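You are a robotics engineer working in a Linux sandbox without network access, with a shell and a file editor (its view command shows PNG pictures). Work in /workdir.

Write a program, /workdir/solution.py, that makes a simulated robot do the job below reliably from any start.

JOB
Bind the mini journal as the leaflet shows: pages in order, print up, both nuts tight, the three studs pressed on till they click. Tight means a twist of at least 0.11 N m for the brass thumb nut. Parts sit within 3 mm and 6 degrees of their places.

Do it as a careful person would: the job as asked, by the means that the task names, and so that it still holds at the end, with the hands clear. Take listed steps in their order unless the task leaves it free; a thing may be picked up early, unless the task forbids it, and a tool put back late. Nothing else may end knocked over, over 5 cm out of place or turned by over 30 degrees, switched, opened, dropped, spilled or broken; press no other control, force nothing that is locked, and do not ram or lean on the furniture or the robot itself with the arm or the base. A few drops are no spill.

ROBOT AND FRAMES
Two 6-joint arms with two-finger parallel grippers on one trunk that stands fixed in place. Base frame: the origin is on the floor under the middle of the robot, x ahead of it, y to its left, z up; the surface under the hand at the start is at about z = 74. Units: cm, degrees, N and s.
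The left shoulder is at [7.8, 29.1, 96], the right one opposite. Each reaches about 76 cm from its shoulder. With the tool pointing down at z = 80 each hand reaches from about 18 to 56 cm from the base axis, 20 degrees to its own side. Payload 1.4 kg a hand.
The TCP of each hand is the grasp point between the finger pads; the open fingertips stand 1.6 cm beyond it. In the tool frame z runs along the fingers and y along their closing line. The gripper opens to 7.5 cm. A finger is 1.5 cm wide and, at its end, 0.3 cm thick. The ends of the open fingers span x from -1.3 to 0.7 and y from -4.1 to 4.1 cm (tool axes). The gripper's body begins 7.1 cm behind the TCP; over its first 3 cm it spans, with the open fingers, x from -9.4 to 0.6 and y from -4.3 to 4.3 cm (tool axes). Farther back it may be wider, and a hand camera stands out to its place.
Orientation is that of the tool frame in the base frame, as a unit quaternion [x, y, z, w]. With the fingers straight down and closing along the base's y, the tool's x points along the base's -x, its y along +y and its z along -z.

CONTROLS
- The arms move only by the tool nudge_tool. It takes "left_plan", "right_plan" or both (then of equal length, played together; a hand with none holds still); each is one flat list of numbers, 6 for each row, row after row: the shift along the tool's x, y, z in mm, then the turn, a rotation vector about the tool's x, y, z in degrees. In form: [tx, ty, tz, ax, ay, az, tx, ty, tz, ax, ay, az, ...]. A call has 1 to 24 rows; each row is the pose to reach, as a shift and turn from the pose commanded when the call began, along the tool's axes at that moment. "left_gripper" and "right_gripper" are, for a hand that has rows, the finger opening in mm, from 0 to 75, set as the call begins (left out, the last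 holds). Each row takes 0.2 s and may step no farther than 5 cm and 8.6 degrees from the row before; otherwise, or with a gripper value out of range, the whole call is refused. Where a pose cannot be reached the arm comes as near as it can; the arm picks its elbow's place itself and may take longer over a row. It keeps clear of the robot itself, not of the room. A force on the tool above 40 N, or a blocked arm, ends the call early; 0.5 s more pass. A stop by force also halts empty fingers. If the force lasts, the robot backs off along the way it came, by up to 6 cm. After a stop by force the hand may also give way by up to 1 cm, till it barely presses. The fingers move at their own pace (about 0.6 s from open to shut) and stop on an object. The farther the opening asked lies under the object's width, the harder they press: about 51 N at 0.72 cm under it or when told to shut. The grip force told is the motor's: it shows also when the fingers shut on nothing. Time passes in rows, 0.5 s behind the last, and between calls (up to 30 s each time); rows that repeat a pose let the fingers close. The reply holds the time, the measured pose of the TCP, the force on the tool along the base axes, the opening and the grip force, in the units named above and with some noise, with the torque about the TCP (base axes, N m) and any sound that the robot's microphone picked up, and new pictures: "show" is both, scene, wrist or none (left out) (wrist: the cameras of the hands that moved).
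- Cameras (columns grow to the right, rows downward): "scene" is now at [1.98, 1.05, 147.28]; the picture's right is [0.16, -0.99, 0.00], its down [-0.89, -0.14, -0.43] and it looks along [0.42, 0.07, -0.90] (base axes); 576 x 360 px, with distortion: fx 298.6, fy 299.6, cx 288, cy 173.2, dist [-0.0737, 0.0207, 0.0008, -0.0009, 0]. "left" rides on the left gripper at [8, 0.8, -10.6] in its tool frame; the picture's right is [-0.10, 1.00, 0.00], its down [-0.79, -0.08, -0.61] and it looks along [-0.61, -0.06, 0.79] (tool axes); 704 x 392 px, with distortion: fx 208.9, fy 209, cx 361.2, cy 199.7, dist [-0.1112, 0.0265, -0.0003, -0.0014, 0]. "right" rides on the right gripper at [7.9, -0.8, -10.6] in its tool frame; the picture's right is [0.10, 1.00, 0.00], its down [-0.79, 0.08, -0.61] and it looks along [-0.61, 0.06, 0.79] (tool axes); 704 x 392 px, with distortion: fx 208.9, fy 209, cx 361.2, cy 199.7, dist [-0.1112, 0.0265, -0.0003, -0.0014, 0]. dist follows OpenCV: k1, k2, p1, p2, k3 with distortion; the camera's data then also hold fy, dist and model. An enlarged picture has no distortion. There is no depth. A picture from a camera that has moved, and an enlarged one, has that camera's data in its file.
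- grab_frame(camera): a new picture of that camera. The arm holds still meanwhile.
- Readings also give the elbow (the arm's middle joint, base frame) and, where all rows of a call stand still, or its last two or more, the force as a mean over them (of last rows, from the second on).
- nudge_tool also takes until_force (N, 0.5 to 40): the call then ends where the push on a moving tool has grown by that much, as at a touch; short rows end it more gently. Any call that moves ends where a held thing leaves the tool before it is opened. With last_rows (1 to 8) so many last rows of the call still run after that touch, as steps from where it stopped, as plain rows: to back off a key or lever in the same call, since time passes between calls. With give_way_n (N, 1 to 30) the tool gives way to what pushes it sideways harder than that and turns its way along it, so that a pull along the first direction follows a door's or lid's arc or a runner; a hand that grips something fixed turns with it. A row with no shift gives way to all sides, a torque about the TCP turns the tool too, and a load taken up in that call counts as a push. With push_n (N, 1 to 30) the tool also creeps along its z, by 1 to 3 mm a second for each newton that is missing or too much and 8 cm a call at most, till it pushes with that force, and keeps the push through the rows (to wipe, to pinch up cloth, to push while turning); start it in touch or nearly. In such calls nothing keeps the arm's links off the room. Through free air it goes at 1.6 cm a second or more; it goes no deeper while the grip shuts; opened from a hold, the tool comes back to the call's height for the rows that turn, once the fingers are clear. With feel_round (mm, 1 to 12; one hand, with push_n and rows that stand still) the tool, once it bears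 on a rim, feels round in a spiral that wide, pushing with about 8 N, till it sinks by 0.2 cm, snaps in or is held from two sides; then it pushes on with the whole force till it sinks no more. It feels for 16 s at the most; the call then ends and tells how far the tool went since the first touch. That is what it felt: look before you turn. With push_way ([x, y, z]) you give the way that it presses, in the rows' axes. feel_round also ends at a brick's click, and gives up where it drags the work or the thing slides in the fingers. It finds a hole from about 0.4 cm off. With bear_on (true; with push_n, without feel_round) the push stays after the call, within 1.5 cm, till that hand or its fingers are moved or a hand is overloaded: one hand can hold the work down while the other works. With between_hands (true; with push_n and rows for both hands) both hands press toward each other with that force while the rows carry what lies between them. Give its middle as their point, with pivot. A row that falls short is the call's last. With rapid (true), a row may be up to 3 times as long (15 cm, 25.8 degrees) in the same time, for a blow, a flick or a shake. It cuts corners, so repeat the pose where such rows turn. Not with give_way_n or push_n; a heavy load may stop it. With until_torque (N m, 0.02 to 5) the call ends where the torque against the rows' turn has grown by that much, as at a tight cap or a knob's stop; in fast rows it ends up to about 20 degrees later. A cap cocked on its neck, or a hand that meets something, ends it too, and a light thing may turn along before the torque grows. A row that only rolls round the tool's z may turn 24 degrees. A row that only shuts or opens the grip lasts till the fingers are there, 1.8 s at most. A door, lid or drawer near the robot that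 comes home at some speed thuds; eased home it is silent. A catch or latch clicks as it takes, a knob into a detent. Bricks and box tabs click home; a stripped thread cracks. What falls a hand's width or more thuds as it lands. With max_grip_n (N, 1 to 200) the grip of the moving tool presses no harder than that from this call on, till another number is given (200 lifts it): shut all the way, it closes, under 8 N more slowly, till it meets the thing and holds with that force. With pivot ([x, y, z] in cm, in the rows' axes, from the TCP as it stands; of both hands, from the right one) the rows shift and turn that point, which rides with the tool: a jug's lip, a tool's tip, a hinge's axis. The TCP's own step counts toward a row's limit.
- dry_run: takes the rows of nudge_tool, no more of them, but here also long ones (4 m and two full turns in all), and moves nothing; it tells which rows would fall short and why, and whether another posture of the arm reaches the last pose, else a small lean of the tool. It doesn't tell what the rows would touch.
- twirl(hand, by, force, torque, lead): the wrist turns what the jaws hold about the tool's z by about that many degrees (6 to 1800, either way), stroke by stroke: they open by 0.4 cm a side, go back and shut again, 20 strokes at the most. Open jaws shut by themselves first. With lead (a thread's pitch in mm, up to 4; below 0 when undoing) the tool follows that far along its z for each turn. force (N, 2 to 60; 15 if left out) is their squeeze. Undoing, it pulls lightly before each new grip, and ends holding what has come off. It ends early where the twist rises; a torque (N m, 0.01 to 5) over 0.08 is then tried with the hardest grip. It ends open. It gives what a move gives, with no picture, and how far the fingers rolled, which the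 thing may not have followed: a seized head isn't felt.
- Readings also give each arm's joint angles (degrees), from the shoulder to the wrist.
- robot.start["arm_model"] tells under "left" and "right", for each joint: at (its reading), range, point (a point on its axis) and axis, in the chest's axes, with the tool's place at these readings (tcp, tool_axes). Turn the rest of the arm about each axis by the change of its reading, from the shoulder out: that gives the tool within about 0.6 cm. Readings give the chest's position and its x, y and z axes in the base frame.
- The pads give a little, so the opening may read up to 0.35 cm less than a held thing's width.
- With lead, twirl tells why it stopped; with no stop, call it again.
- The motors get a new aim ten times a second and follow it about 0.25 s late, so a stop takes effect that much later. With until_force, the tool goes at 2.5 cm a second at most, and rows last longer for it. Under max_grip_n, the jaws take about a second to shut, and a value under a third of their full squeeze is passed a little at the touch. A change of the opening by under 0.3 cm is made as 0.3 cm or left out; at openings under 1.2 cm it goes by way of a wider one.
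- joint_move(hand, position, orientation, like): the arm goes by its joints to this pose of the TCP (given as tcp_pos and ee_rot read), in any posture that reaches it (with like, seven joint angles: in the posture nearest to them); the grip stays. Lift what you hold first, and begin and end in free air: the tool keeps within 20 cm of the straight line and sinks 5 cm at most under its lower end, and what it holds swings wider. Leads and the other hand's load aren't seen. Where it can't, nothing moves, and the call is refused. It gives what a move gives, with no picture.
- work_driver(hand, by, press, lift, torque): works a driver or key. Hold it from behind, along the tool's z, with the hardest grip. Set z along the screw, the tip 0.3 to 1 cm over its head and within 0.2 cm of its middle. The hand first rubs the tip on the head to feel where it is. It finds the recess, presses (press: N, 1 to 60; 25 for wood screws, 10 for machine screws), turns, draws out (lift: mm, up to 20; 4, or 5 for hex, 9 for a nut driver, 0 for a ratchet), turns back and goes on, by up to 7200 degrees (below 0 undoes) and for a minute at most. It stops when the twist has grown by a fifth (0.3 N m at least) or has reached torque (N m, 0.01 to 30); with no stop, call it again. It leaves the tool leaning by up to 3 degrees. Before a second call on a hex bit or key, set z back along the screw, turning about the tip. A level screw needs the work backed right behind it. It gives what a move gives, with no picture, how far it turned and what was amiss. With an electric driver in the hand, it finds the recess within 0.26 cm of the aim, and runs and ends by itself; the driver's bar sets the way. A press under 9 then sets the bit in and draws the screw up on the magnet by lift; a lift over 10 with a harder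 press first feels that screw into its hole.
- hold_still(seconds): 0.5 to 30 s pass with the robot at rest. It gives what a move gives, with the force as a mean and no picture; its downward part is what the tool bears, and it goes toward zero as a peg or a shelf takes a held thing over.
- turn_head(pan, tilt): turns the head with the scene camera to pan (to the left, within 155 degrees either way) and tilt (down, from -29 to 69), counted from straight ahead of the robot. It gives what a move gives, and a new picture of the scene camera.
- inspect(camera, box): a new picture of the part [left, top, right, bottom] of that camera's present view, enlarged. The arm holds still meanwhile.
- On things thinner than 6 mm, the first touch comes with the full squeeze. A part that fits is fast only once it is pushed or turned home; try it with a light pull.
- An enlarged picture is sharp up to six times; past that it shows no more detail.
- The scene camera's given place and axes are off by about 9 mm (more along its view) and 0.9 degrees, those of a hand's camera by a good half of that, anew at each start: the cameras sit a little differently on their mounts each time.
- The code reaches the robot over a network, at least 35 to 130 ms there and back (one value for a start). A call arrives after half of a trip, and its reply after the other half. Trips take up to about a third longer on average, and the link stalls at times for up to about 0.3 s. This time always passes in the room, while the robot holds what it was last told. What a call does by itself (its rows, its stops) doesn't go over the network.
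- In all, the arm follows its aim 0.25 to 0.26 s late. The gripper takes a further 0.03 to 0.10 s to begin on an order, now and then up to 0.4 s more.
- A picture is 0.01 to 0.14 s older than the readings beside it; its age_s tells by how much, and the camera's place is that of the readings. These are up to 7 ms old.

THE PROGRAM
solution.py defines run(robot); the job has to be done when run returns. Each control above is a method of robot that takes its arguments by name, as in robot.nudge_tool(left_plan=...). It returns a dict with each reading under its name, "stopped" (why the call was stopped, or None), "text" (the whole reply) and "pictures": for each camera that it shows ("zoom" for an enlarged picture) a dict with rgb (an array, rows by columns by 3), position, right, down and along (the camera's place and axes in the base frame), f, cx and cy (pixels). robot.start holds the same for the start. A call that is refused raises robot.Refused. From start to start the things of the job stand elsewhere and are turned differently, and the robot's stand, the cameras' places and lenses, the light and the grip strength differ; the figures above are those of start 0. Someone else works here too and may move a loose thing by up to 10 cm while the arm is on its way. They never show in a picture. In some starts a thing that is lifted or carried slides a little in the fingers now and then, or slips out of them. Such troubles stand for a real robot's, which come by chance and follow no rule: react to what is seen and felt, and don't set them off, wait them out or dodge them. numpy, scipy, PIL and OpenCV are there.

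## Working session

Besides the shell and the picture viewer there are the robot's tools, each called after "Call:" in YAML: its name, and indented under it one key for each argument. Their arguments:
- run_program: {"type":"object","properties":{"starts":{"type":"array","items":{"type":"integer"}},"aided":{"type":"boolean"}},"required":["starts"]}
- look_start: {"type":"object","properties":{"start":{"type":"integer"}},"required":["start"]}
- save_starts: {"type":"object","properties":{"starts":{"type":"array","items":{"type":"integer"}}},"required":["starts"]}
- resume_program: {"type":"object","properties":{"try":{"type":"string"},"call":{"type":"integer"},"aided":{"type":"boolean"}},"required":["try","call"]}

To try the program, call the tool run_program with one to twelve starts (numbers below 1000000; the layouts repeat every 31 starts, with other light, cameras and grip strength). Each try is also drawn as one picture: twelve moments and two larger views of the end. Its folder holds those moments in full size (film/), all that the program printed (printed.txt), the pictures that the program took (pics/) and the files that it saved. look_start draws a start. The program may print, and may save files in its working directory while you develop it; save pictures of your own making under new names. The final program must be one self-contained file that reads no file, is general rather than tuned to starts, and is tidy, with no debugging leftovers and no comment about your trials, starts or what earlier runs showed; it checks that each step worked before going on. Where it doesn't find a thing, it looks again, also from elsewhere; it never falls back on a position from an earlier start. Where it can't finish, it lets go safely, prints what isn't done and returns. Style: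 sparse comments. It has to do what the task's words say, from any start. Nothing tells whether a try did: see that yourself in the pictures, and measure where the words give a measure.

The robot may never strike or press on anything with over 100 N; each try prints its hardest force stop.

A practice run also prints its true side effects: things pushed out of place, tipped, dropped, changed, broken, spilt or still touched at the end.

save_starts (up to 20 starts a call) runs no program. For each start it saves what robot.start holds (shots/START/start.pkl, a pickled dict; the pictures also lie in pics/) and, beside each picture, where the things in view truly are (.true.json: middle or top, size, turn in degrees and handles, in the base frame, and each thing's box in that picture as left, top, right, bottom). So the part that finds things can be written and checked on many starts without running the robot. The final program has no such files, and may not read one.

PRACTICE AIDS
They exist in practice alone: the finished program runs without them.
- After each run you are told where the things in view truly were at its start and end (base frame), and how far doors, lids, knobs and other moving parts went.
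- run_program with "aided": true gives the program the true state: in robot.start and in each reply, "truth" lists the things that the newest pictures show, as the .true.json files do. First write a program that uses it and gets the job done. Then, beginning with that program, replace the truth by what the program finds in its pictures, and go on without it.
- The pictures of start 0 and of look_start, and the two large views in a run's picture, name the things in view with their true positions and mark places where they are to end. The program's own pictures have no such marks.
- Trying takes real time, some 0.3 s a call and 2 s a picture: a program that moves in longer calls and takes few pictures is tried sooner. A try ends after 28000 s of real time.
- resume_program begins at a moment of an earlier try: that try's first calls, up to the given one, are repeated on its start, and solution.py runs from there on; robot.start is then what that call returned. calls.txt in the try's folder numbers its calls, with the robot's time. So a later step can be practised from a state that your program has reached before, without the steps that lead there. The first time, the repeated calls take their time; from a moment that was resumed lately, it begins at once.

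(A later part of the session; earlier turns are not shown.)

```bash
cd /workdir && ls && cat build.sh && wc -l src/* e3.py
```

```text
__pycache__
build.sh
cams.pkl
dbg.py
e1.py
e2.py
e3.py
e4.py
grid.py
kin.py
layouts.pkl
lib0.py
mont.py
pics
runs
shots
solution.py
src
start0
t1.py
t10.py
t11.py
t12.py
t13.py
t2.py
t3.py
t4.py
t5.py
t6.py
t7.py
t8.py
t9.py
tab.py
tab2.py
tab3.py
tl.py
vis0.py
#!/bin/bash
cd /workdir; if [ -n "$1" ]; then cat src/[a-y]_*.py $1 dbg.py > solution.py; else cat src/[a-z]_*.py > solution.py; fi; python3 -m py_compile solution.py
   74 src/a_base.py
  223 src/b_view.py
  259 src/c_hand.py
  107 src/d_sheets.py
  107 e3.py
  770 total
```

```bash
cd /workdir && cat src/a_base.py src/b_view.py
```

```text
"""Binds the mini journal.

Lengths are in cm. The world frame is the cutting mat's: its origin lies under the middle of the
jig, x runs along the spine, y toward the spine. The mat's grid tells each camera where it is.
"""
import itertools

import cv2
import numpy as np
from scipy.optimize import least_squares, linear_sum_assignment
from scipy.spatial.transform import Rotation

TABLE_Z, MAT_Z, RAIL_Z, BOARD_Z, POST_Z = 74.0, 74.9, 75.7, 78.15, 81.1
MAT_HALF = np.array([15.0, 38.5])
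GRID = 2.0
POST_X, POST_Y = 3.6, 1.9
TIP = 1.6
DOWN = np.diag([-1.0, 1.0, -1.0])
UP = np.array([0.0, 0.0, 1.0])


class Trouble(Exception):
    pass


def turn(vector):
    return Rotation.from_rotvec(np.radians(vector)).as_matrix()


def angles(matrix):
    return np.degrees(Rotation.from_matrix(matrix).as_rotvec())


def frame(position, rotation=np.eye(3)):
    T = np.eye(4)
    T[:3, :3], T[:3, 3] = rotation, position
    return T


def tool(position, lean=0.0, yaw=0.0):
    """Fingers down, leaning away from the camera's side by lean."""
    return frame(position, turn([0, 0, yaw]) @ turn([0, -lean, 0]) @ DOWN)


def moved(T, step):
    """Shifts a pose by step[:3] and turns it about its own origin by step[3:], in outer axes."""
    return frame(T[:3, 3] + step[:3], turn(step[3:]) @ T[:3, :3])


def raised(T, by):
    return frame(T[:3, 3] + by * UP, T[:3, :3])


def gap(A, B):
    """The step that takes B to A."""
    return np.r_[A[:3, 3] - B[:3, 3], angles(A[:3, :3] @ B[:3, :3].T)]


def carry(T, points):
    return np.asarray(points, float) @ T[:3, :3].T + T[:3, 3]


def gauge(points, tolerance, about):
    """Rows that turn a step about a point into the shifts of other points, in tolerances."""
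    rows = [np.c_[np.eye(3), np.radians(np.cross(np.eye(3), p - about)).T] for p in np.atleast_2d(points)]
    return np.vstack([r / np.asarray(tolerance)[:, None] for r in rows])


def unit(v):
    return v / np.maximum(np.linalg.norm(v, axis=-1, keepdims=True), 1e-9)


inv = np.linalg.inv
norm = np.linalg.norm


class View:
    """A picture with its lens and its pose: told is as the robot gives it, T in the world."""

    def __init__(self, picture):
        self.rgb = picture["rgb"].astype(np.float32)
        self.f = np.array([picture["f"], picture.get("fy", picture["f"])])
        self.c = np.array([picture["cx"], picture["cy"]]) - 0.5
        self.dist = np.array(picture.get("dist", np.zeros(5)), float)
        axes = np.array([picture["right"], picture["down"], picture["along"]]).T
        self.told = frame(picture["position"], Rotation.from_matrix(axes).as_matrix())
        self.T = self.told
        self.size = np.array(self.rgb.shape[1::-1])
        self.grey, self.support = None, 0

    def bend(self, xy):
        k1, k2, p1, p2 = self.dist[:4]
        x, y = xy[..., 0], xy[..., 1]
        r = x * x + y * y
        g = 1 + k1 * r + k2 * r * r
        return np.stack([x * g + 2 * p1 * x * y + p2 * (r + 2 * x * x),
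                         y * g + p1 * (r + 2 * y * y) + 2 * p2 * x * y], -1)

    def project(self, points, T=None):
        T = self.T if T is None else T
        local = (np.asarray(points, float) - T[:3, 3]) @ T[:3, :3]
        xy = np.clip(local[..., :2] / np.maximum(local[..., 2:], 1e-2), -20, 20)
        return (self.bend(xy) if self.dist.any() else xy) * self.f + self.c

    def ray(self, pixels, T=None):
        T = self.T if T is None else T
        xy = bent = (np.asarray(pixels, float) - self.c) / self.f
        for _ in range(25 if self.dist.any() else 0):
            xy = xy + 0.8 * (bent - self.bend(xy))
        return np.concatenate([xy, np.ones_like(xy[..., :1])], -1) @ T[:3, :3].T

    def on_level(self, pixels, z, T=None):
        T = self.T if T is None else T
        d = self.ray(pixels, T)
        return T[:3, 3] + d * (z - T[2, 3]) / np.minimum(d[..., 2:], -1e-3)

    def inside(self, pixels, margin=3):
        return ((pixels > margin) & (pixels < self.size - 1 - margin)).all(-1)

    def sample(self, pixels, image=None):
        image = self.rgb if image is None else image
        uv = np.clip(pixels, -9, 9999).astype(np.float32).reshape(len(pixels), -1, 2)
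        out = cv2.remap(image, uv[..., 0], uv[..., 1], cv2.INTER_LINEAR)
        return out.reshape(pixels.shape[:-1] + image.shape[2:])

    def plan(self, z, xs, ys):
        """The level z seen from above: rows along xs, columns along ys."""
        X, Y = np.meshgrid(xs, ys, indexing="ij")
        return self.sample(self.project(np.stack([X, Y, np.full_like(X, z)], -1)))


def grid_pieces():
    middles = [(x, y, MAT_Z, 0) for x in range(-14, 15, 2) for y in range(-35, 36, 2)]
    middles += [(x, y, MAT_Z, 1) for y in range(-36, 37, 2) for x in range(-13, 14, 2)]
    middles = np.array(middles)
    return middles[:, :3], middles[:, 3].astype(int)


GRID_MIDDLES, GRID_AXES = grid_pieces()


def grid_marks(view, span):
    """Finds pieces of grid line within span of where they are expected.

    Gives their pixels, the world axis across each, their contrast and pixels per cm across them.
    """
    uv = view.project(GRID_MIDDLES)
    across, along = np.eye(3)[GRID_AXES], np.eye(3)[1 - GRID_AXES]
    way = unit(view.project(GRID_MIDDLES + 0.1 * along) - uv)
    side = 10 * (view.project(GRID_MIDDLES + 0.1 * across) - uv)
    scale = np.abs(way[:, 0] * side[:, 1] - way[:, 1] * side[:, 0])
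    depth = unit(GRID_MIDDLES - view.T[:3, 3]) @ view.T[:3, 2]
    keep = view.inside(uv) & (depth > 0.5) & (scale > 4.5)
    if keep.sum() < 8:
        raise Trouble("the mat is out of view")
    middles, axes, across, along, scale = (a[keep] for a in (GRID_MIDDLES, GRID_AXES, across, along, scale))
    blur = np.maximum(0.9 / scale, 0.035)
    count = 61 if span > 0.6 else 31
    t = np.linspace(-1, 1, count) * (span + 2.5 * blur)[:, None]
    s = np.linspace(-0.85, 0.85, 18)
    patch = view.sample(view.project(middles[:, None, None] + t[:, :, None, None] * across[:, None, None]
                                     + s[None, None, :, None] * along[:, None, None]))
    light = np.log(patch.mean(-1) + 3)
    tint = np.log(patch.mean(2) + 3)
    tint -= tint.mean(-1, keepdims=True)
    level = light.mean((1, 2))
    plain = (np.ptp(cv2.blur(light.reshape(-1, 18), (3, 1)).reshape(light.shape), axis=(1, 2)) < 0.65) & (level > 3)
    u = (t[:, :, None] - t[:, None, :]) / blur[:, None, None]
    bell = np.exp(-u * u / 2)
    bell /= bell.sum(2, keepdims=True)
    hat = bell * ((bell * u * u).sum(2, keepdims=True) - u * u)
    ridge = (hat * light.mean(2)[:, None, :]).sum(2)
    ridge[np.abs(t) > span] = -1
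    rows, i = np.arange(len(t)), np.clip(ridge.argmax(1), 1, count - 2)
    before, peak, after = ridge[rows, i - 1], ridge[rows, i], ridge[rows, i + 1]
    good = plain & (before > -1) & (after > -1) & (peak > 0.006)
    if good.sum() < 8:
        raise Trouble("the mat's grid doesn't show")
    good &= np.abs(tint - np.median(tint[good].mean(1), 0)).max((1, 2)) < 0.08
    good &= np.abs(level - np.median(level[good] if good.any() else level)) < 0.5
    if good.sum() < 8:
        raise Trouble("the mat's grid doesn't show")
    view.grey = np.median(patch[good].mean((1, 2)), 0)
    offset = t[rows, i] + 0.5 * (before - after) / np.minimum(before - 2 * peak + after, -1e-9) * (t[:, 1] - t[:, 0])
    pixels = view.project(middles + offset[:, None] * across)
    return pixels[good], axes[good], peak[good], scale[good]


def grid_misses(view, marks, T):
    spot = view.on_level(marks[0], MAT_Z, T)[np.arange(len(marks[1])), marks[1]]
    return spot - GRID * np.round(spot / GRID), spot


def grid_fit(view, marks, T, prior, sigma, noise, use=None):
    _, axes, contrast, scale = marks
    miss, spot = grid_misses(view, marks, T)
    use = np.ones(len(axes), bool) if use is None else use
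    lines, rays, rows = (spot - miss)[use], view.ray(marks[0][use], np.eye(4)), np.arange(use.sum())
    weight = (np.sqrt(np.minimum(contrast / 0.04, 1)) / np.maximum(noise, np.maximum(0.3 / scale, 0.009)))[use]

    def errors(step):
        C = moved(T, step)
        d = rays @ C[:3, :3].T
        e = weight * ((C[:3, 3] + d * (MAT_Z - C[2, 3]) / np.minimum(d[:, 2:], -1e-3))[rows, axes[use]] - lines)
        return np.r_[np.sign(e) * np.sqrt(np.log1p(e * e)), gap(C, prior) / sigma]

    return moved(T, least_squares(errors, np.zeros(6), method="lm", max_nfev=150, diff_step=None).x)


def grid_lock(view, marks, seed, sigma):
    """Locks onto the grid in a patch about seed and grows the patch."""
    spots = view.on_level(marks[0], MAT_Z)
    reach = norm(spots - seed, axis=1)
    miss, _ = grid_misses(view, marks, view.T)
    shift = np.zeros(6)
    for axis in (0, 1):
        weight = np.minimum(marks[2], 0.04) * np.exp(-(reach / 4) ** 2) * (marks[1] == axis)
        shift[axis] = -np.angle((weight * np.exp(2j * np.pi * miss / GRID)).sum()) * GRID / (2 * np.pi)
    T = start = moved(view.T, shift)
    for radius in (4.5, 7, 10, 15, 25, 99):
        T = grid_fit(view, marks, T, start, sigma, 0.1, reach < radius)
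    return T, (np.abs(grid_misses(view, marks, T)[0]) < 0.15).sum()


def bold_line_votes(view, marks, axis):
    """Every fifth line is bolder: the evidence for each of the five ways the lock may lie."""
    miss, spot = grid_misses(view, marks, view.T)
    use = (np.abs(miss) < 0.03 + 0.6 / marks[3]) & (marks[1] == axis)
    index, strength = np.round(spot[use] / GRID).astype(int), np.log(marks[2][use])
    places = view.on_level(marks[0][use], MAT_Z)
    beside = (norm(places[:, None] - places[None], axis=2) < 4.7) & (index[:, None] != index[None])
    excess = np.array([s - np.median(strength[b]) if b.sum() > 1 else np.nan for s, b in zip(strength, beside)])
    votes = np.zeros(5)
    for line in np.unique(index):
        values = excess[(index == line) & ~np.isnan(excess)]
        if len(values):
            votes[line % 5] += min(len(values), 5) * (np.clip(np.median(values), 0, 0.8) - 0.35)
    return votes


def bold_line_shift(view, marks, expected, doubt):
    off, shift = (expected - view.on_level(view.size / 2, MAT_Z))[:2], np.zeros(6)
    for axis in (0, 1):
        votes = bold_line_votes(view, marks, axis)
        shift[axis] = GRID * max(range(-2, 3), key=lambda k: votes[-k % 5]
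                                 - 1.5 * np.log1p(((k * GRID - off[axis]) / (doubt + 0.5)) ** 2))
    return shift


def grid_guess(view, sigma):
    """The best of a few locks that start where the grid shows richest."""
    marks = grid_marks(view, 1.0)
    spots = view.on_level(marks[0], MAT_Z)
    near = np.exp(-(norm(spots[:, None] - spots[None], axis=2) / 4) ** 2) * np.minimum(marks[2], 0.04)
    rich = np.minimum(near @ (marks[1] == 0), near @ (marks[1] == 1))
    best, most = view.T, 0
    for _ in range(4):
        seed = spots[rich.argmax()]
        rich[norm(spots - seed, axis=1) < 5] = 0
        T, count = grid_lock(view, marks, seed, sigma)
        if count > most:
            best, most = T, count
        if most > 0.8 * len(spots):
            break
    return best


def locate(view, doubt=0.5, tilt=2.0):
    """Sets view.T from the mat's grid; it is off by about doubt (cm) and tilt (degrees) before."""
    prior, sigma = view.T, np.r_[[doubt] * 3, [tilt] * 3]
    expected = view.on_level(view.size / 2, MAT_Z)
    found = []
    for search in (False, True):
        view.T = prior
        try:
            if search:
                view.T = grid_guess(view, sigma + [0.5, 0.5, 0.5, 0, 0, 0])
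            for span, noise in ((0.45, 0.1), (0.25, 0.03)):
                marks = grid_marks(view, span)
                view.T = grid_fit(view, marks, view.T, view.T if search else prior, sigma, noise)
            view.T = moved(view.T, bold_line_shift(view, marks, expected, doubt))
            marks = grid_marks(view, 0.16)
        except Trouble:
            continue
        view.T = grid_fit(view, marks, view.T, view.T, sigma, 0.0)
        good = np.abs(grid_misses(view, marks, view.T)[0]) < 0.015 + 0.4 / marks[3]
        support = min((good & (marks[1] == axis)).sum() for axis in (0, 1))
        strain = norm(gap(view.T, prior) / sigma)
        if support >= 5 and good.mean() > 0.7 and strain < 9:
            found.append((good.sum() - strain ** 2, support, view.T))
            if doubt < 1 and support >= 12 and good.mean() > 0.9 and strain < 2:
                break
    if not found:
        view.T = prior
        raise Trouble("the mat's grid doesn't fit the picture")
    _, view.support, view.T = max(found, key=lambda f: f[0])
    return view
```

```bash
cd /workdir && cat src/c_hand.py src/d_sheets.py
```

```text
JOINTS = [0, 1, 3, 4, 5, 6]
JOINT_SCATTER = np.array([0.14, 0.18, 0.18, 0.2, 0.18, 0.18])
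LAGS = np.array([[-0.26, -1.15, -0.5, -0.38, -0.47, -0.4], [0.26, 0.85, 0.35, 0.38, 0.45, 0.4]])
LAG_SPREAD = np.array([0.2, 0.8, 0.6, 0.4, 0.35, 0.35])
JOINT_SETS = [np.array(s, bool) for s in itertools.product((0, 1), repeat=6) if any(s)]
ERROR_SIZES = np.array([2.0] * 6 + [1.0] * 3 + [0.5] * 3 + [0.6] * 3 + [1.0] * 3)


class Hand:
    """One arm. It learns its joints' friction from the readings and its true pose from the pictures."""

    def __init__(self, robot, side):
        self.robot, self.side, self.reply = robot, side, robot.start
        model = robot.start["arm_model"][side]
        chest = frame(robot.start["chest position"], np.array(robot.start["chest axes"]).T)
        self.zero = np.array(model["at"])[JOINTS]
        self.limits = np.array(model["range"])[JOINTS].T
        self.points = carry(chest, np.array(model["point"])[JOINTS])
        self.axes = unit(np.array(model["axis"])[JOINTS] @ chest[:3, :3].T)
        self.home = frame(carry(chest, model["tcp"]),
                          Rotation.from_matrix(chest[:3, :3] @ np.array(model["tool_axes"]).T).as_matrix())
        self.lens = View(robot.start["pictures"][side])
        self.told_mount = inv(self.home) @ self.lens.told
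        self.mount = self.told_mount.copy()
        self.world = np.eye(4)
        self.lag = LAGS.copy()
        self.normal, self.evidence = np.diag(ERROR_SIZES ** -2), np.zeros(len(ERROR_SIZES))
        self.error, self.rest = np.zeros(len(ERROR_SIZES)), np.zeros(6)
        self.seen_at = self.learnt_at = self.grey = None
        self.hear(robot.start)
        self.aim, self.synced = self.told, False

    def hear(self, reply):
        self.reply = reply
        self.q = np.array(reply[self.side + "_joint angles"])[JOINTS]
        self.told = frame(reply[self.side + "_tcp_pos"], self.chain(self.q)[0][:3, :3])
        self.width = reply[self.side + "_grip_width"]
        return reply

    def chain(self, q):
        """The tool's pose, its Jacobian (cm and degrees per degree) and the joints' places."""
        R, t, axes, points = np.eye(3), np.zeros(3), [], []
        turns = Rotation.from_rotvec(self.axes * np.radians(q - self.zero)[:, None]).as_matrix()
        for axis, point, Q in zip(self.axes, self.points, turns):
            axes.append(R @ axis)
            points.append(R @ point + t)
            t, R = R @ (point - Q @ point) + t, R @ Q
        T, axes, points = frame(t, R) @ self.home, np.array(axes), np.array(points)
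        return T, np.vstack([np.radians(np.cross(axes, T[:3, 3] - points)).T, axes.T]), points

    def error_terms(self, q):
        T, J, points = self.chain(q)
        out = unit((T[:3, 3] - points[0]) * [1, 1, 0])
        sag = J[:, 1:4] * ((T[:3, 3] - points[1:4]) @ out) / 40
        swing = np.vstack([np.radians(np.cross(np.eye(3), T[:3, 3] - points[1])).T, np.eye(3)])
        return T, J, np.hstack([J, np.eye(6)[:, :3], swing, np.vstack([np.zeros((3, 3)), T[:3, :3]]), sag])

    def true_at(self, q, told=None):
        """The true pose in the world at these joint readings, and the Jacobian in the world's axes."""
        T, J, terms = self.error_terms(q)
        error = terms @ self.error
        if self.seen_at is not None:
            error = error + self.rest * np.exp(-(norm(T[:3, 3] - self.seen_at[:3, 3]) / 20) ** 2)
        return self.world @ moved(T if told is None else told, error), np.kron(np.eye(2), self.world[:3, :3]) @ J

    @property
    def pose(self):
        return self.true_at(self.q, self.told)[0]

    @property
    def shoulder(self):
        return carry(self.world, self.points[0])

    def bearing(self, point):
        d = np.asarray(point)[:2] - self.shoulder[:2]
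        return np.degrees(np.arctan2(d[1], d[0]))

    def solve(self, goal, q=None, margin=1.0, bend=8.0):
        """Joint readings for a true pose, or None where they'd come near a limit or a straight elbow."""
        low, high = self.limits[0] + margin, self.limits[1] - margin
        low[2] = bend
        if q is None:
            d = carry(inv(self.world), goal[:3, 3]) - self.points[0]
            q = np.array([np.degrees(np.arctan2(d[1], d[0])) * self.axes[0, 2], 50, 60, 60, 90, 0])
        weight = np.array([1, 1, 1, 0.35, 0.35, 0.35])
        for _ in range(40):
            T, J = self.true_at(q)
            miss, J = weight * gap(goal, T), weight[:, None] * J
            if norm(miss) < 0.004:
                return q
            step = np.linalg.solve(J.T @ J + 2e-5 * np.eye(6), J.T @ miss)
            q, before = np.clip(q + step * min(1, 25 / np.abs(step).max()), low, high), q
            if np.abs(q - before).max() < 1e-3:
                break
        return None

    def reaches(self, *goals, bend=22.0):
        return all(self.solve(goal, margin=4, bend=bend) is not None for goal in goals)

    def send(self, aims, opening=None, **options):
        if opening is not None:
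            options[self.side + "_gripper"] = float(np.clip(10 * opening, 0, 75))
        rows = [self.aim]
        for T in aims:
            start, step = rows[-1], gap(T, rows[-1])
            count = int(max(norm(step[:3]) / 4.8, norm(step[3:]) / 8.3)) + 1
            rows += [moved(start, step * k / count) for k in range(1, count + 1)]
        for first in range(1, len(rows), 24):
            steps = [inv(self.aim) @ T for T in rows[first:first + 24]]
            plan = [float(v) for S in steps for v in (*10 * S[:3, 3], *angles(S[:3, :3]))]
            reply = self.hear(self.robot.nudge_tool(**{self.side + "_plan": plan}, **options))
            self.aim = self.aim @ steps[-1]
            if reply["stopped"] or "out of reach" in reply["text"] or "push_n" in options:
                self.aim, self.synced = self.told, False
                break
        return reply

    def follow(self, path, learn=True, **options):
        """Leads the joints along path, each ahead of it by its friction's dead band.

        The give-way mode tracks most closely. The last row puts each joint in the middle of its
        band, where it doesn't creep.
        """
        aims, way, since, start = [], np.zeros(6), self.q, self.q
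        for q in path:
            going = np.abs(q - since) > 0.04
            way, since = np.where(going, np.sign(q - since), way), np.where(going, q, since)
            aims.append(self.chain(q + self.lag.mean(0) + way * np.ptp(self.lag, axis=0) / 2)[0])
        self.send(aims + [aims[-1], self.chain(q + self.lag.mean(0))[0]], give_way_n=30, **options)
        if self.reply["stopped"]:
            raise Trouble(f"the {self.side} hand was stopped: {self.reply['stopped']}")
        for j in np.nonzero((np.abs(q - start) > 0.1) & (way == np.sign(q - start)) & self.synced & learn)[0]:
            change = 0.25 * np.clip(q[j] - self.q[j], -0.5, 0.5)
            if abs(self.q[j] - start[j]) < 0.05:
                change = way[j] * max(abs(change), 0.08)
            self.lag[int(way[j] > 0), j] += change
        self.lag = np.clip(self.lag, LAGS - LAG_SPREAD, LAGS + LAG_SPREAD)

    def go(self, *goals, pace=3.0, **options):
        """Moves through the goals in straight lines, at most pace cm a row."""
        path, q, at = [], self.q, self.true_at(self.q)[0]
        for goal in goals:
            step = gap(goal, at)
            count = int(np.ceil(max(norm(step[:3]) / pace, norm(step[3:]) / 6, 1e-6)))
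            shares = np.arange(1, count + 1) / count
            if goal is goals[-1]:
                shares = np.r_[shares[:-1], 1 - 0.35 / count, 1]
            for share in shares:
                q = self.solve(moved(at, share * step), q, bend=4.0)
                if q is None:
                    raise Trouble(f"the {self.side} hand can't get there")
                path.append(q)
            at = goal
        self.follow(path, **{"learn": len(path) < 8, **options})

    def dip_way(self):
        """The step of the tool for each cm that the shoulder alone lowers it, and the shoulder's turn."""
        column = self.true_at(self.q)[1][:, 1]
        return column / -column[2], np.eye(6)[1] / -column[2]

    def dip(self, by):
        """Lowers the tool by the shoulder alone, so that the other joints stay stuck where they are."""
        self.follow([self.q + self.dip_way()[1] * d for d in np.linspace(0, by, int(abs(by) / 0.25) + 2)[1:]], False)

    def settle(self, goal, measure, tries=12):
        """Corrects, with as few joints as will do, till measure @ (what is left of the way) is under 1."""
        for _ in range(tries):
            T, J = self.true_at(self.q, self.told)
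            miss, J = measure @ gap(goal, T), measure @ J
            if norm(miss) < 1:
                return True
            best, least = None, np.inf
            for use in JOINT_SETS:
                step = np.zeros(6)
                step[use] = np.linalg.solve(J[:, use].T @ J[:, use] + 0.05 * np.eye(use.sum()), J[:, use].T @ miss)
                cost = norm(miss - J @ step) ** 2 + 0.5 * norm(J[:, use] * JOINT_SCATTER[use]) ** 2
                if cost < least:
                    best, least = step, cost
            self.follow([self.q + best])
        return False

    def sync(self, goal=None):
        """A joint move in free air to a pose as read, after which the commanded pose is known exactly."""
        goal = self.told if goal is None else goal
        try:
            self.hear(self.robot.joint_move(hand=self.side, position=goal[:3, 3].tolist(),
                                            orientation=Rotation.from_matrix(goal[:3, :3]).as_quat().tolist()))
        except self.robot.Refused:
            return False
        self.aim, self.synced = goal, True
        return True

    def grip(self, opening, force=None, rows=1):
        options = {} if force is None else {"max_grip_n": force}
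        self.send([self.aim] * rows, opening=opening, **options)
        return self.width

    def picture(self, points=None, width=380):
        """An enlarged picture, at least width pixels of the camera's view wide, around points of the tool frame."""
        uv = self.lens.project([[2.0, 0, TIP]] if points is None else points, self.mount)
        uv = np.clip(uv, 0, self.lens.size)
        shape = self.lens.size / self.lens.size[0]
        half = shape * min(max(width, 1.15 * (np.ptp(uv, axis=0) / shape).max()), 520) / 2
        middle = np.clip((uv.min(0) + uv.max(0)) / 2, half, self.lens.size - half)
        box = [int(round(v)) for v in (*(middle - half), *(middle + half))]
        view = View(self.robot.inspect(camera=self.side, box=box)["pictures"]["zoom"])
        self.told = view.told @ inv(self.told_mount)
        view.T = self.pose @ self.mount
        return view

    def look(self, points=None, width=380):
        """A picture whose pose, and with it the hand's, is taken from the mat's grid."""
        view = self.picture(points, width)
        away = 99 if self.seen_at is None else norm(gap(self.told, self.seen_at) * [1, 1, 1, 0.3, 0.3, 0.3])
        try:
            locate(view, *((0.3, 1.0) if away < 6 else (0.6, 2.0) if away < 99 else (1.6, 4.0)))
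        except Trouble:
            if self.seen_at is None:
                raise
            view.grey = self.grey
            return view
        self.grey = view.grey
        error = gap(inv(self.world) @ view.T @ inv(self.mount), self.told)
        terms = self.error_terms(self.q)[2]
        if self.learnt_at is None or norm(gap(self.told, self.learnt_at) * [1, 1, 1, 0.3, 0.3, 0.3]) > 3:
            weighted = terms.T / np.array([0.12] * 3 + [0.17] * 3) ** 2
            self.normal, self.evidence = self.normal + weighted @ terms, self.evidence + weighted @ error
            self.error, self.learnt_at = np.linalg.solve(self.normal, self.evidence), self.told
        self.rest, self.seen_at = error - terms @ self.error, self.told
        return view

    def fingertips(self, views):
        """Finds the camera's true place on the gripper from the open fingertips, dark in all the views."""
        view, half = views[0], self.width / 2 + 0.1
        light = cv2.GaussianBlur(np.max([v.rgb.max(2) for v in views], 0), (0, 0), 1.2)
        rays = []
        for sign in (-1, 1):
            tip, root = view.project([[0.6, sign * half, TIP], [-0.3, sign * (half + 0.2), -1.5]], self.told_mount)
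            way = unit(root - tip)
            s, t = np.arange(-110.0, 130), np.arange(-90.0, 91)
            pixels = tip + s[:, None, None] * way + t[None, :, None] * np.array([way[1], -way[0]])
            patch = np.where(view.inside(pixels, 0), view.sample(pixels, light), np.nan)
            dark, bright = np.nanpercentile(patch[-40:], 25), np.nanpercentile(patch[:90], 50)
            mask = (patch < dark + 0.5 * min(bright - dark, dark + 30)).astype(np.uint8)
            mask = cv2.morphologyEx(mask, cv2.MORPH_OPEN, np.ones((3, 3), np.uint8))
            labels = cv2.connectedComponents(mask)[1]
            rows, columns = np.nonzero(labels == np.bincount(labels.ravel(), minlength=2)[1:].argmax() + 1)
            if bright < 1.4 * dark or len(rows) < 1500 or (rows < rows.min() + 12).sum() > 330:
                raise Trouble("a fingertip doesn't show")
            apex = pixels[rows.min(), 0] + columns[rows < rows.min() + 4].mean() * np.array([way[1], -way[0]])
            rays.append(view.ray(apex, self.told_mount))
        both = np.c_[-rays[0], rays[1]]
        depth = np.linalg.lstsq(both, [0, 2 * half, 0], rcond=None)[0]
        place = np.array([0.6, 0, TIP]) - (rays[0] * depth[0] + rays[1] * depth[1]) / 2
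        if norm(both @ depth - [0, 2 * half, 0]) > 0.25 or norm(place - self.told_mount[:3, 3]) > 3:
            raise Trouble("the fingertips don't fit the camera")
        self.mount = frame(place, self.told_mount[:3, :3])


def tones(rgb, grey):
    return np.log((rgb + 8) / (grey + 8))


def likeness(tone, colour):
    """How well tones match a colour, from 0 to 1, with allowance for shade."""
    light, off = tone.mean(-1) - colour.mean(), tone - colour
    hue = norm(off - light[..., None], axis=-1) / (0.05 + 0.25 * norm(colour - colour.mean()))
    return np.exp(-0.5 * hue ** 2 - 0.5 * (light / np.where(light < 0, 0.55, 0.25)) ** 2)


class Sheet:
    """A page, the cover or the strip. Its frame lies in the middle of its top, y toward the spine."""

    def __init__(self, name, width, length, thickness, colour, margin=0.9):
        self.name, self.width, self.length, self.thickness = name, width, length, thickness
        self.colour = np.array(colour)
        self.holes = np.array([[x, width / 2 - margin, 0] for x in (-POST_X, POST_X)])
        self.corners = np.array([[x * length / 2, y * width / 2, 0] for x in (-1, 1) for y in (-1, 1)])
        xs = np.linspace(0.4 - length / 2, length / 2 - 0.4, 30)
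        ys = np.linspace(0.35 - width / 2, width / 2 - 0.35, int(3 * width) + 2)
        ring = np.array([[np.cos(a), np.sin(a), 0] for a in np.arange(16) * np.pi / 8])
        edges = [(np.array([[x, s * width / 2, 0] for x in xs]), np.tile([0, s, 0], (len(xs), 1))) for s in (-1, 1)]
        edges += [(np.array([[s * length / 2, y, 0] for y in ys]), np.tile([s, 0, 0], (len(ys), 1))) for s in (-1, 1)]
        edges += [(hole + 0.3 * ring, -ring) for hole in self.holes]
        self.points, self.normals = (np.vstack(a) for a in zip(*edges))
        self.edge = np.concatenate([[i] * len(e[0]) for i, e in enumerate(edges)])
        self.face = np.array([[x, y, 0] for x in 0.9 * xs for y in np.linspace(-0.3, 0.3, 5) * width])
        self.T = None

    def seat(self, level):
        """Its pose on the posts, its top at level."""
        return frame([0, POST_Y - self.holes[0, 1], level])

    def search(self, view, T, spread):
        """Tries poses scattered about T for the one whose outline best frames the sheet's colour."""
        like = cv2.GaussianBlur(likeness(tones(view.rgb, view.grey), self.colour).astype(np.float32), (0, 0), 1.5)
        random, mean, spread = np.random.default_rng(0), np.zeros(6), np.array(spread, float)
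        for reach in (0.6, 0.45, 0.3, 0.2, 0.14):
            steps = mean + spread * random.standard_normal((500, 6))
            depth = np.where(self.edge < 4, reach, min(reach, 0.25))[:, None]
            local = np.vstack([self.points - depth * self.normals, self.points + depth * self.normals]) @ T[:3, :3].T
            points = np.einsum("nij,kj->nki", turn(steps[:, 3:]), local) + T[:3, 3] + steps[:, None, :3]
            inner, outer = np.split(view.sample(view.project(points), like), 2, axis=1)
            best = steps[np.argsort((outer - inner).mean(1))[:25]]
            mean, spread = best.mean(0), 0.15 * spread + best.std(0)
        return moved(T, best[0])

    def edge_marks(self, view, T, colour, span):
        points, normals = carry(T, self.points), self.normals @ T[:3, :3].T
        uv = view.project(points)
        along = unit(view.project(points + 0.02 * np.cross(T[:3, 2], normals)) - uv)
        out = along[:, ::-1] * [1, -1]
        out *= np.sign((out * (view.project(points + 0.02 * normals) - uv)).sum(1, keepdims=True))
        k = np.arange(-2 * span - 6, 2 * span + 7) / 2
        pixels = uv[:, None, None] + k[:, None, None] * out[:, None, None] + np.array([[-1.5], [0], [1.5]]) * along[:, None, None]
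        profile = view.sample(pixels).mean(2)
        like = likeness(tones(profile, view.grey), colour)
        rise = norm(profile[:, 8:-4] - profile[:, 4:-8], axis=2) / view.grey.mean()
        score = np.sqrt(rise) * like[:, :-12] * (1.02 - like[:, 12:]) * np.exp(-0.5 * (k[6:-6] / span) ** 2)
        score = score[:, 1:-1] * (rise[:, 1:-1] >= rise[:, :-2]) * (rise[:, 1:-1] > rise[:, 2:])
        rows, i = np.arange(len(uv)), score.argmax(1)
        before, peak, after = rise[rows, i], rise[rows, i + 1], rise[rows, i + 2]
        offset = k[i + 7] + 0.25 * (before - after) / np.minimum(before - 2 * peak + after, -1e-9)
        weight = np.minimum(score[rows, i] / 0.25, 1) * (score[rows, i] > 0.04) * view.inside(uv, span + 4)
        return uv + (offset * (weight > 0))[:, None] * out, out, weight

    def fit(self, view, prior, sigma, start=None):
        """The sheet's pose from its outline and holes, or None where the picture doesn't bear it out."""
        T, colour = prior if start is None else start, self.colour
        for span, noise in ((9, 2.5), (5, 1.0), (3, 0.5)):
            seen = np.median(tones(view.sample(view.project(carry(T, self.face))), view.grey), 0).reshape(3)
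            colour = seen if likeness(seen, self.colour) > 0.3 else colour
            marks, out, weight = self.edge_marks(view, T, colour, span)

            def misses(step):
                points = self.points + np.where(self.edge < 4, step[6], step[7])[:, None] * self.normals
                return ((view.project(carry(moved(T, step[:6]), points)) - marks) * out).sum(1)

            def errors(step):
                e = misses(step) / noise
                return np.r_[0.7 * weight * np.sign(e) * np.sqrt(np.log1p(e * e)),
                             gap(moved(T, step[:6]), prior) / sigma, step[6:] / [0.012, 0.03]]

            step = least_squares(errors, np.zeros(8), method="lm", max_nfev=200).x
            good = (np.abs(misses(step)) < 1.3) & (weight > 0)
            T = moved(T, step[:6])
        self.shares = share = np.array([good[self.edge == i].mean() for i in range(6)])
        self.debug = marks, weight, good
        return T if share[:2].mean() > 0.3 and np.sort(share[2:])[-2:].mean() > 0.4 and share[4:].max() > 0.3 else None


def binding_order():
    """As the leaflet shows; the colours are logarithms against the mat's grey."""
    return [Sheet("red page", 5.6, 11.0, 0.2, (0.57, -0.30, -0.45)),
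            Sheet("yellow page", 5.45, 10.44, 0.2, (0.72, 0.59, -0.28)),
            Sheet("blue page", 5.6, 11.0, 0.2, (-0.18, 0.15, 0.53)),
            Sheet("brown page", 5.53, 10.63, 0.3, (0.32, -0.01, -0.42)),
            Sheet("pink page", 5.6, 11.0, 0.2, (0.72, 0.35, 0.43)),
            Sheet("green page", 5.4, 10.2, 0.2, (0.01, 0.38, -0.17)),
            Sheet("orange page", 5.56, 10.83, 0.2, (0.69, 0.23, -0.53)),
            Sheet("purple page", 5.46, 10.45, 0.2, (0.24, -0.12, 0.32)),
            Sheet("teal page", 5.6, 11.0, 0.2, (-0.47, 0.21, 0.24)),
            Sheet("cover", 5.75, 11.15, 0.2, (0.73, 0.69, 0.57), margin=0.97),
            Sheet("spine strip", 1.8, 11.2, 0.2, (-0.38, -0.56, -0.66))]
```

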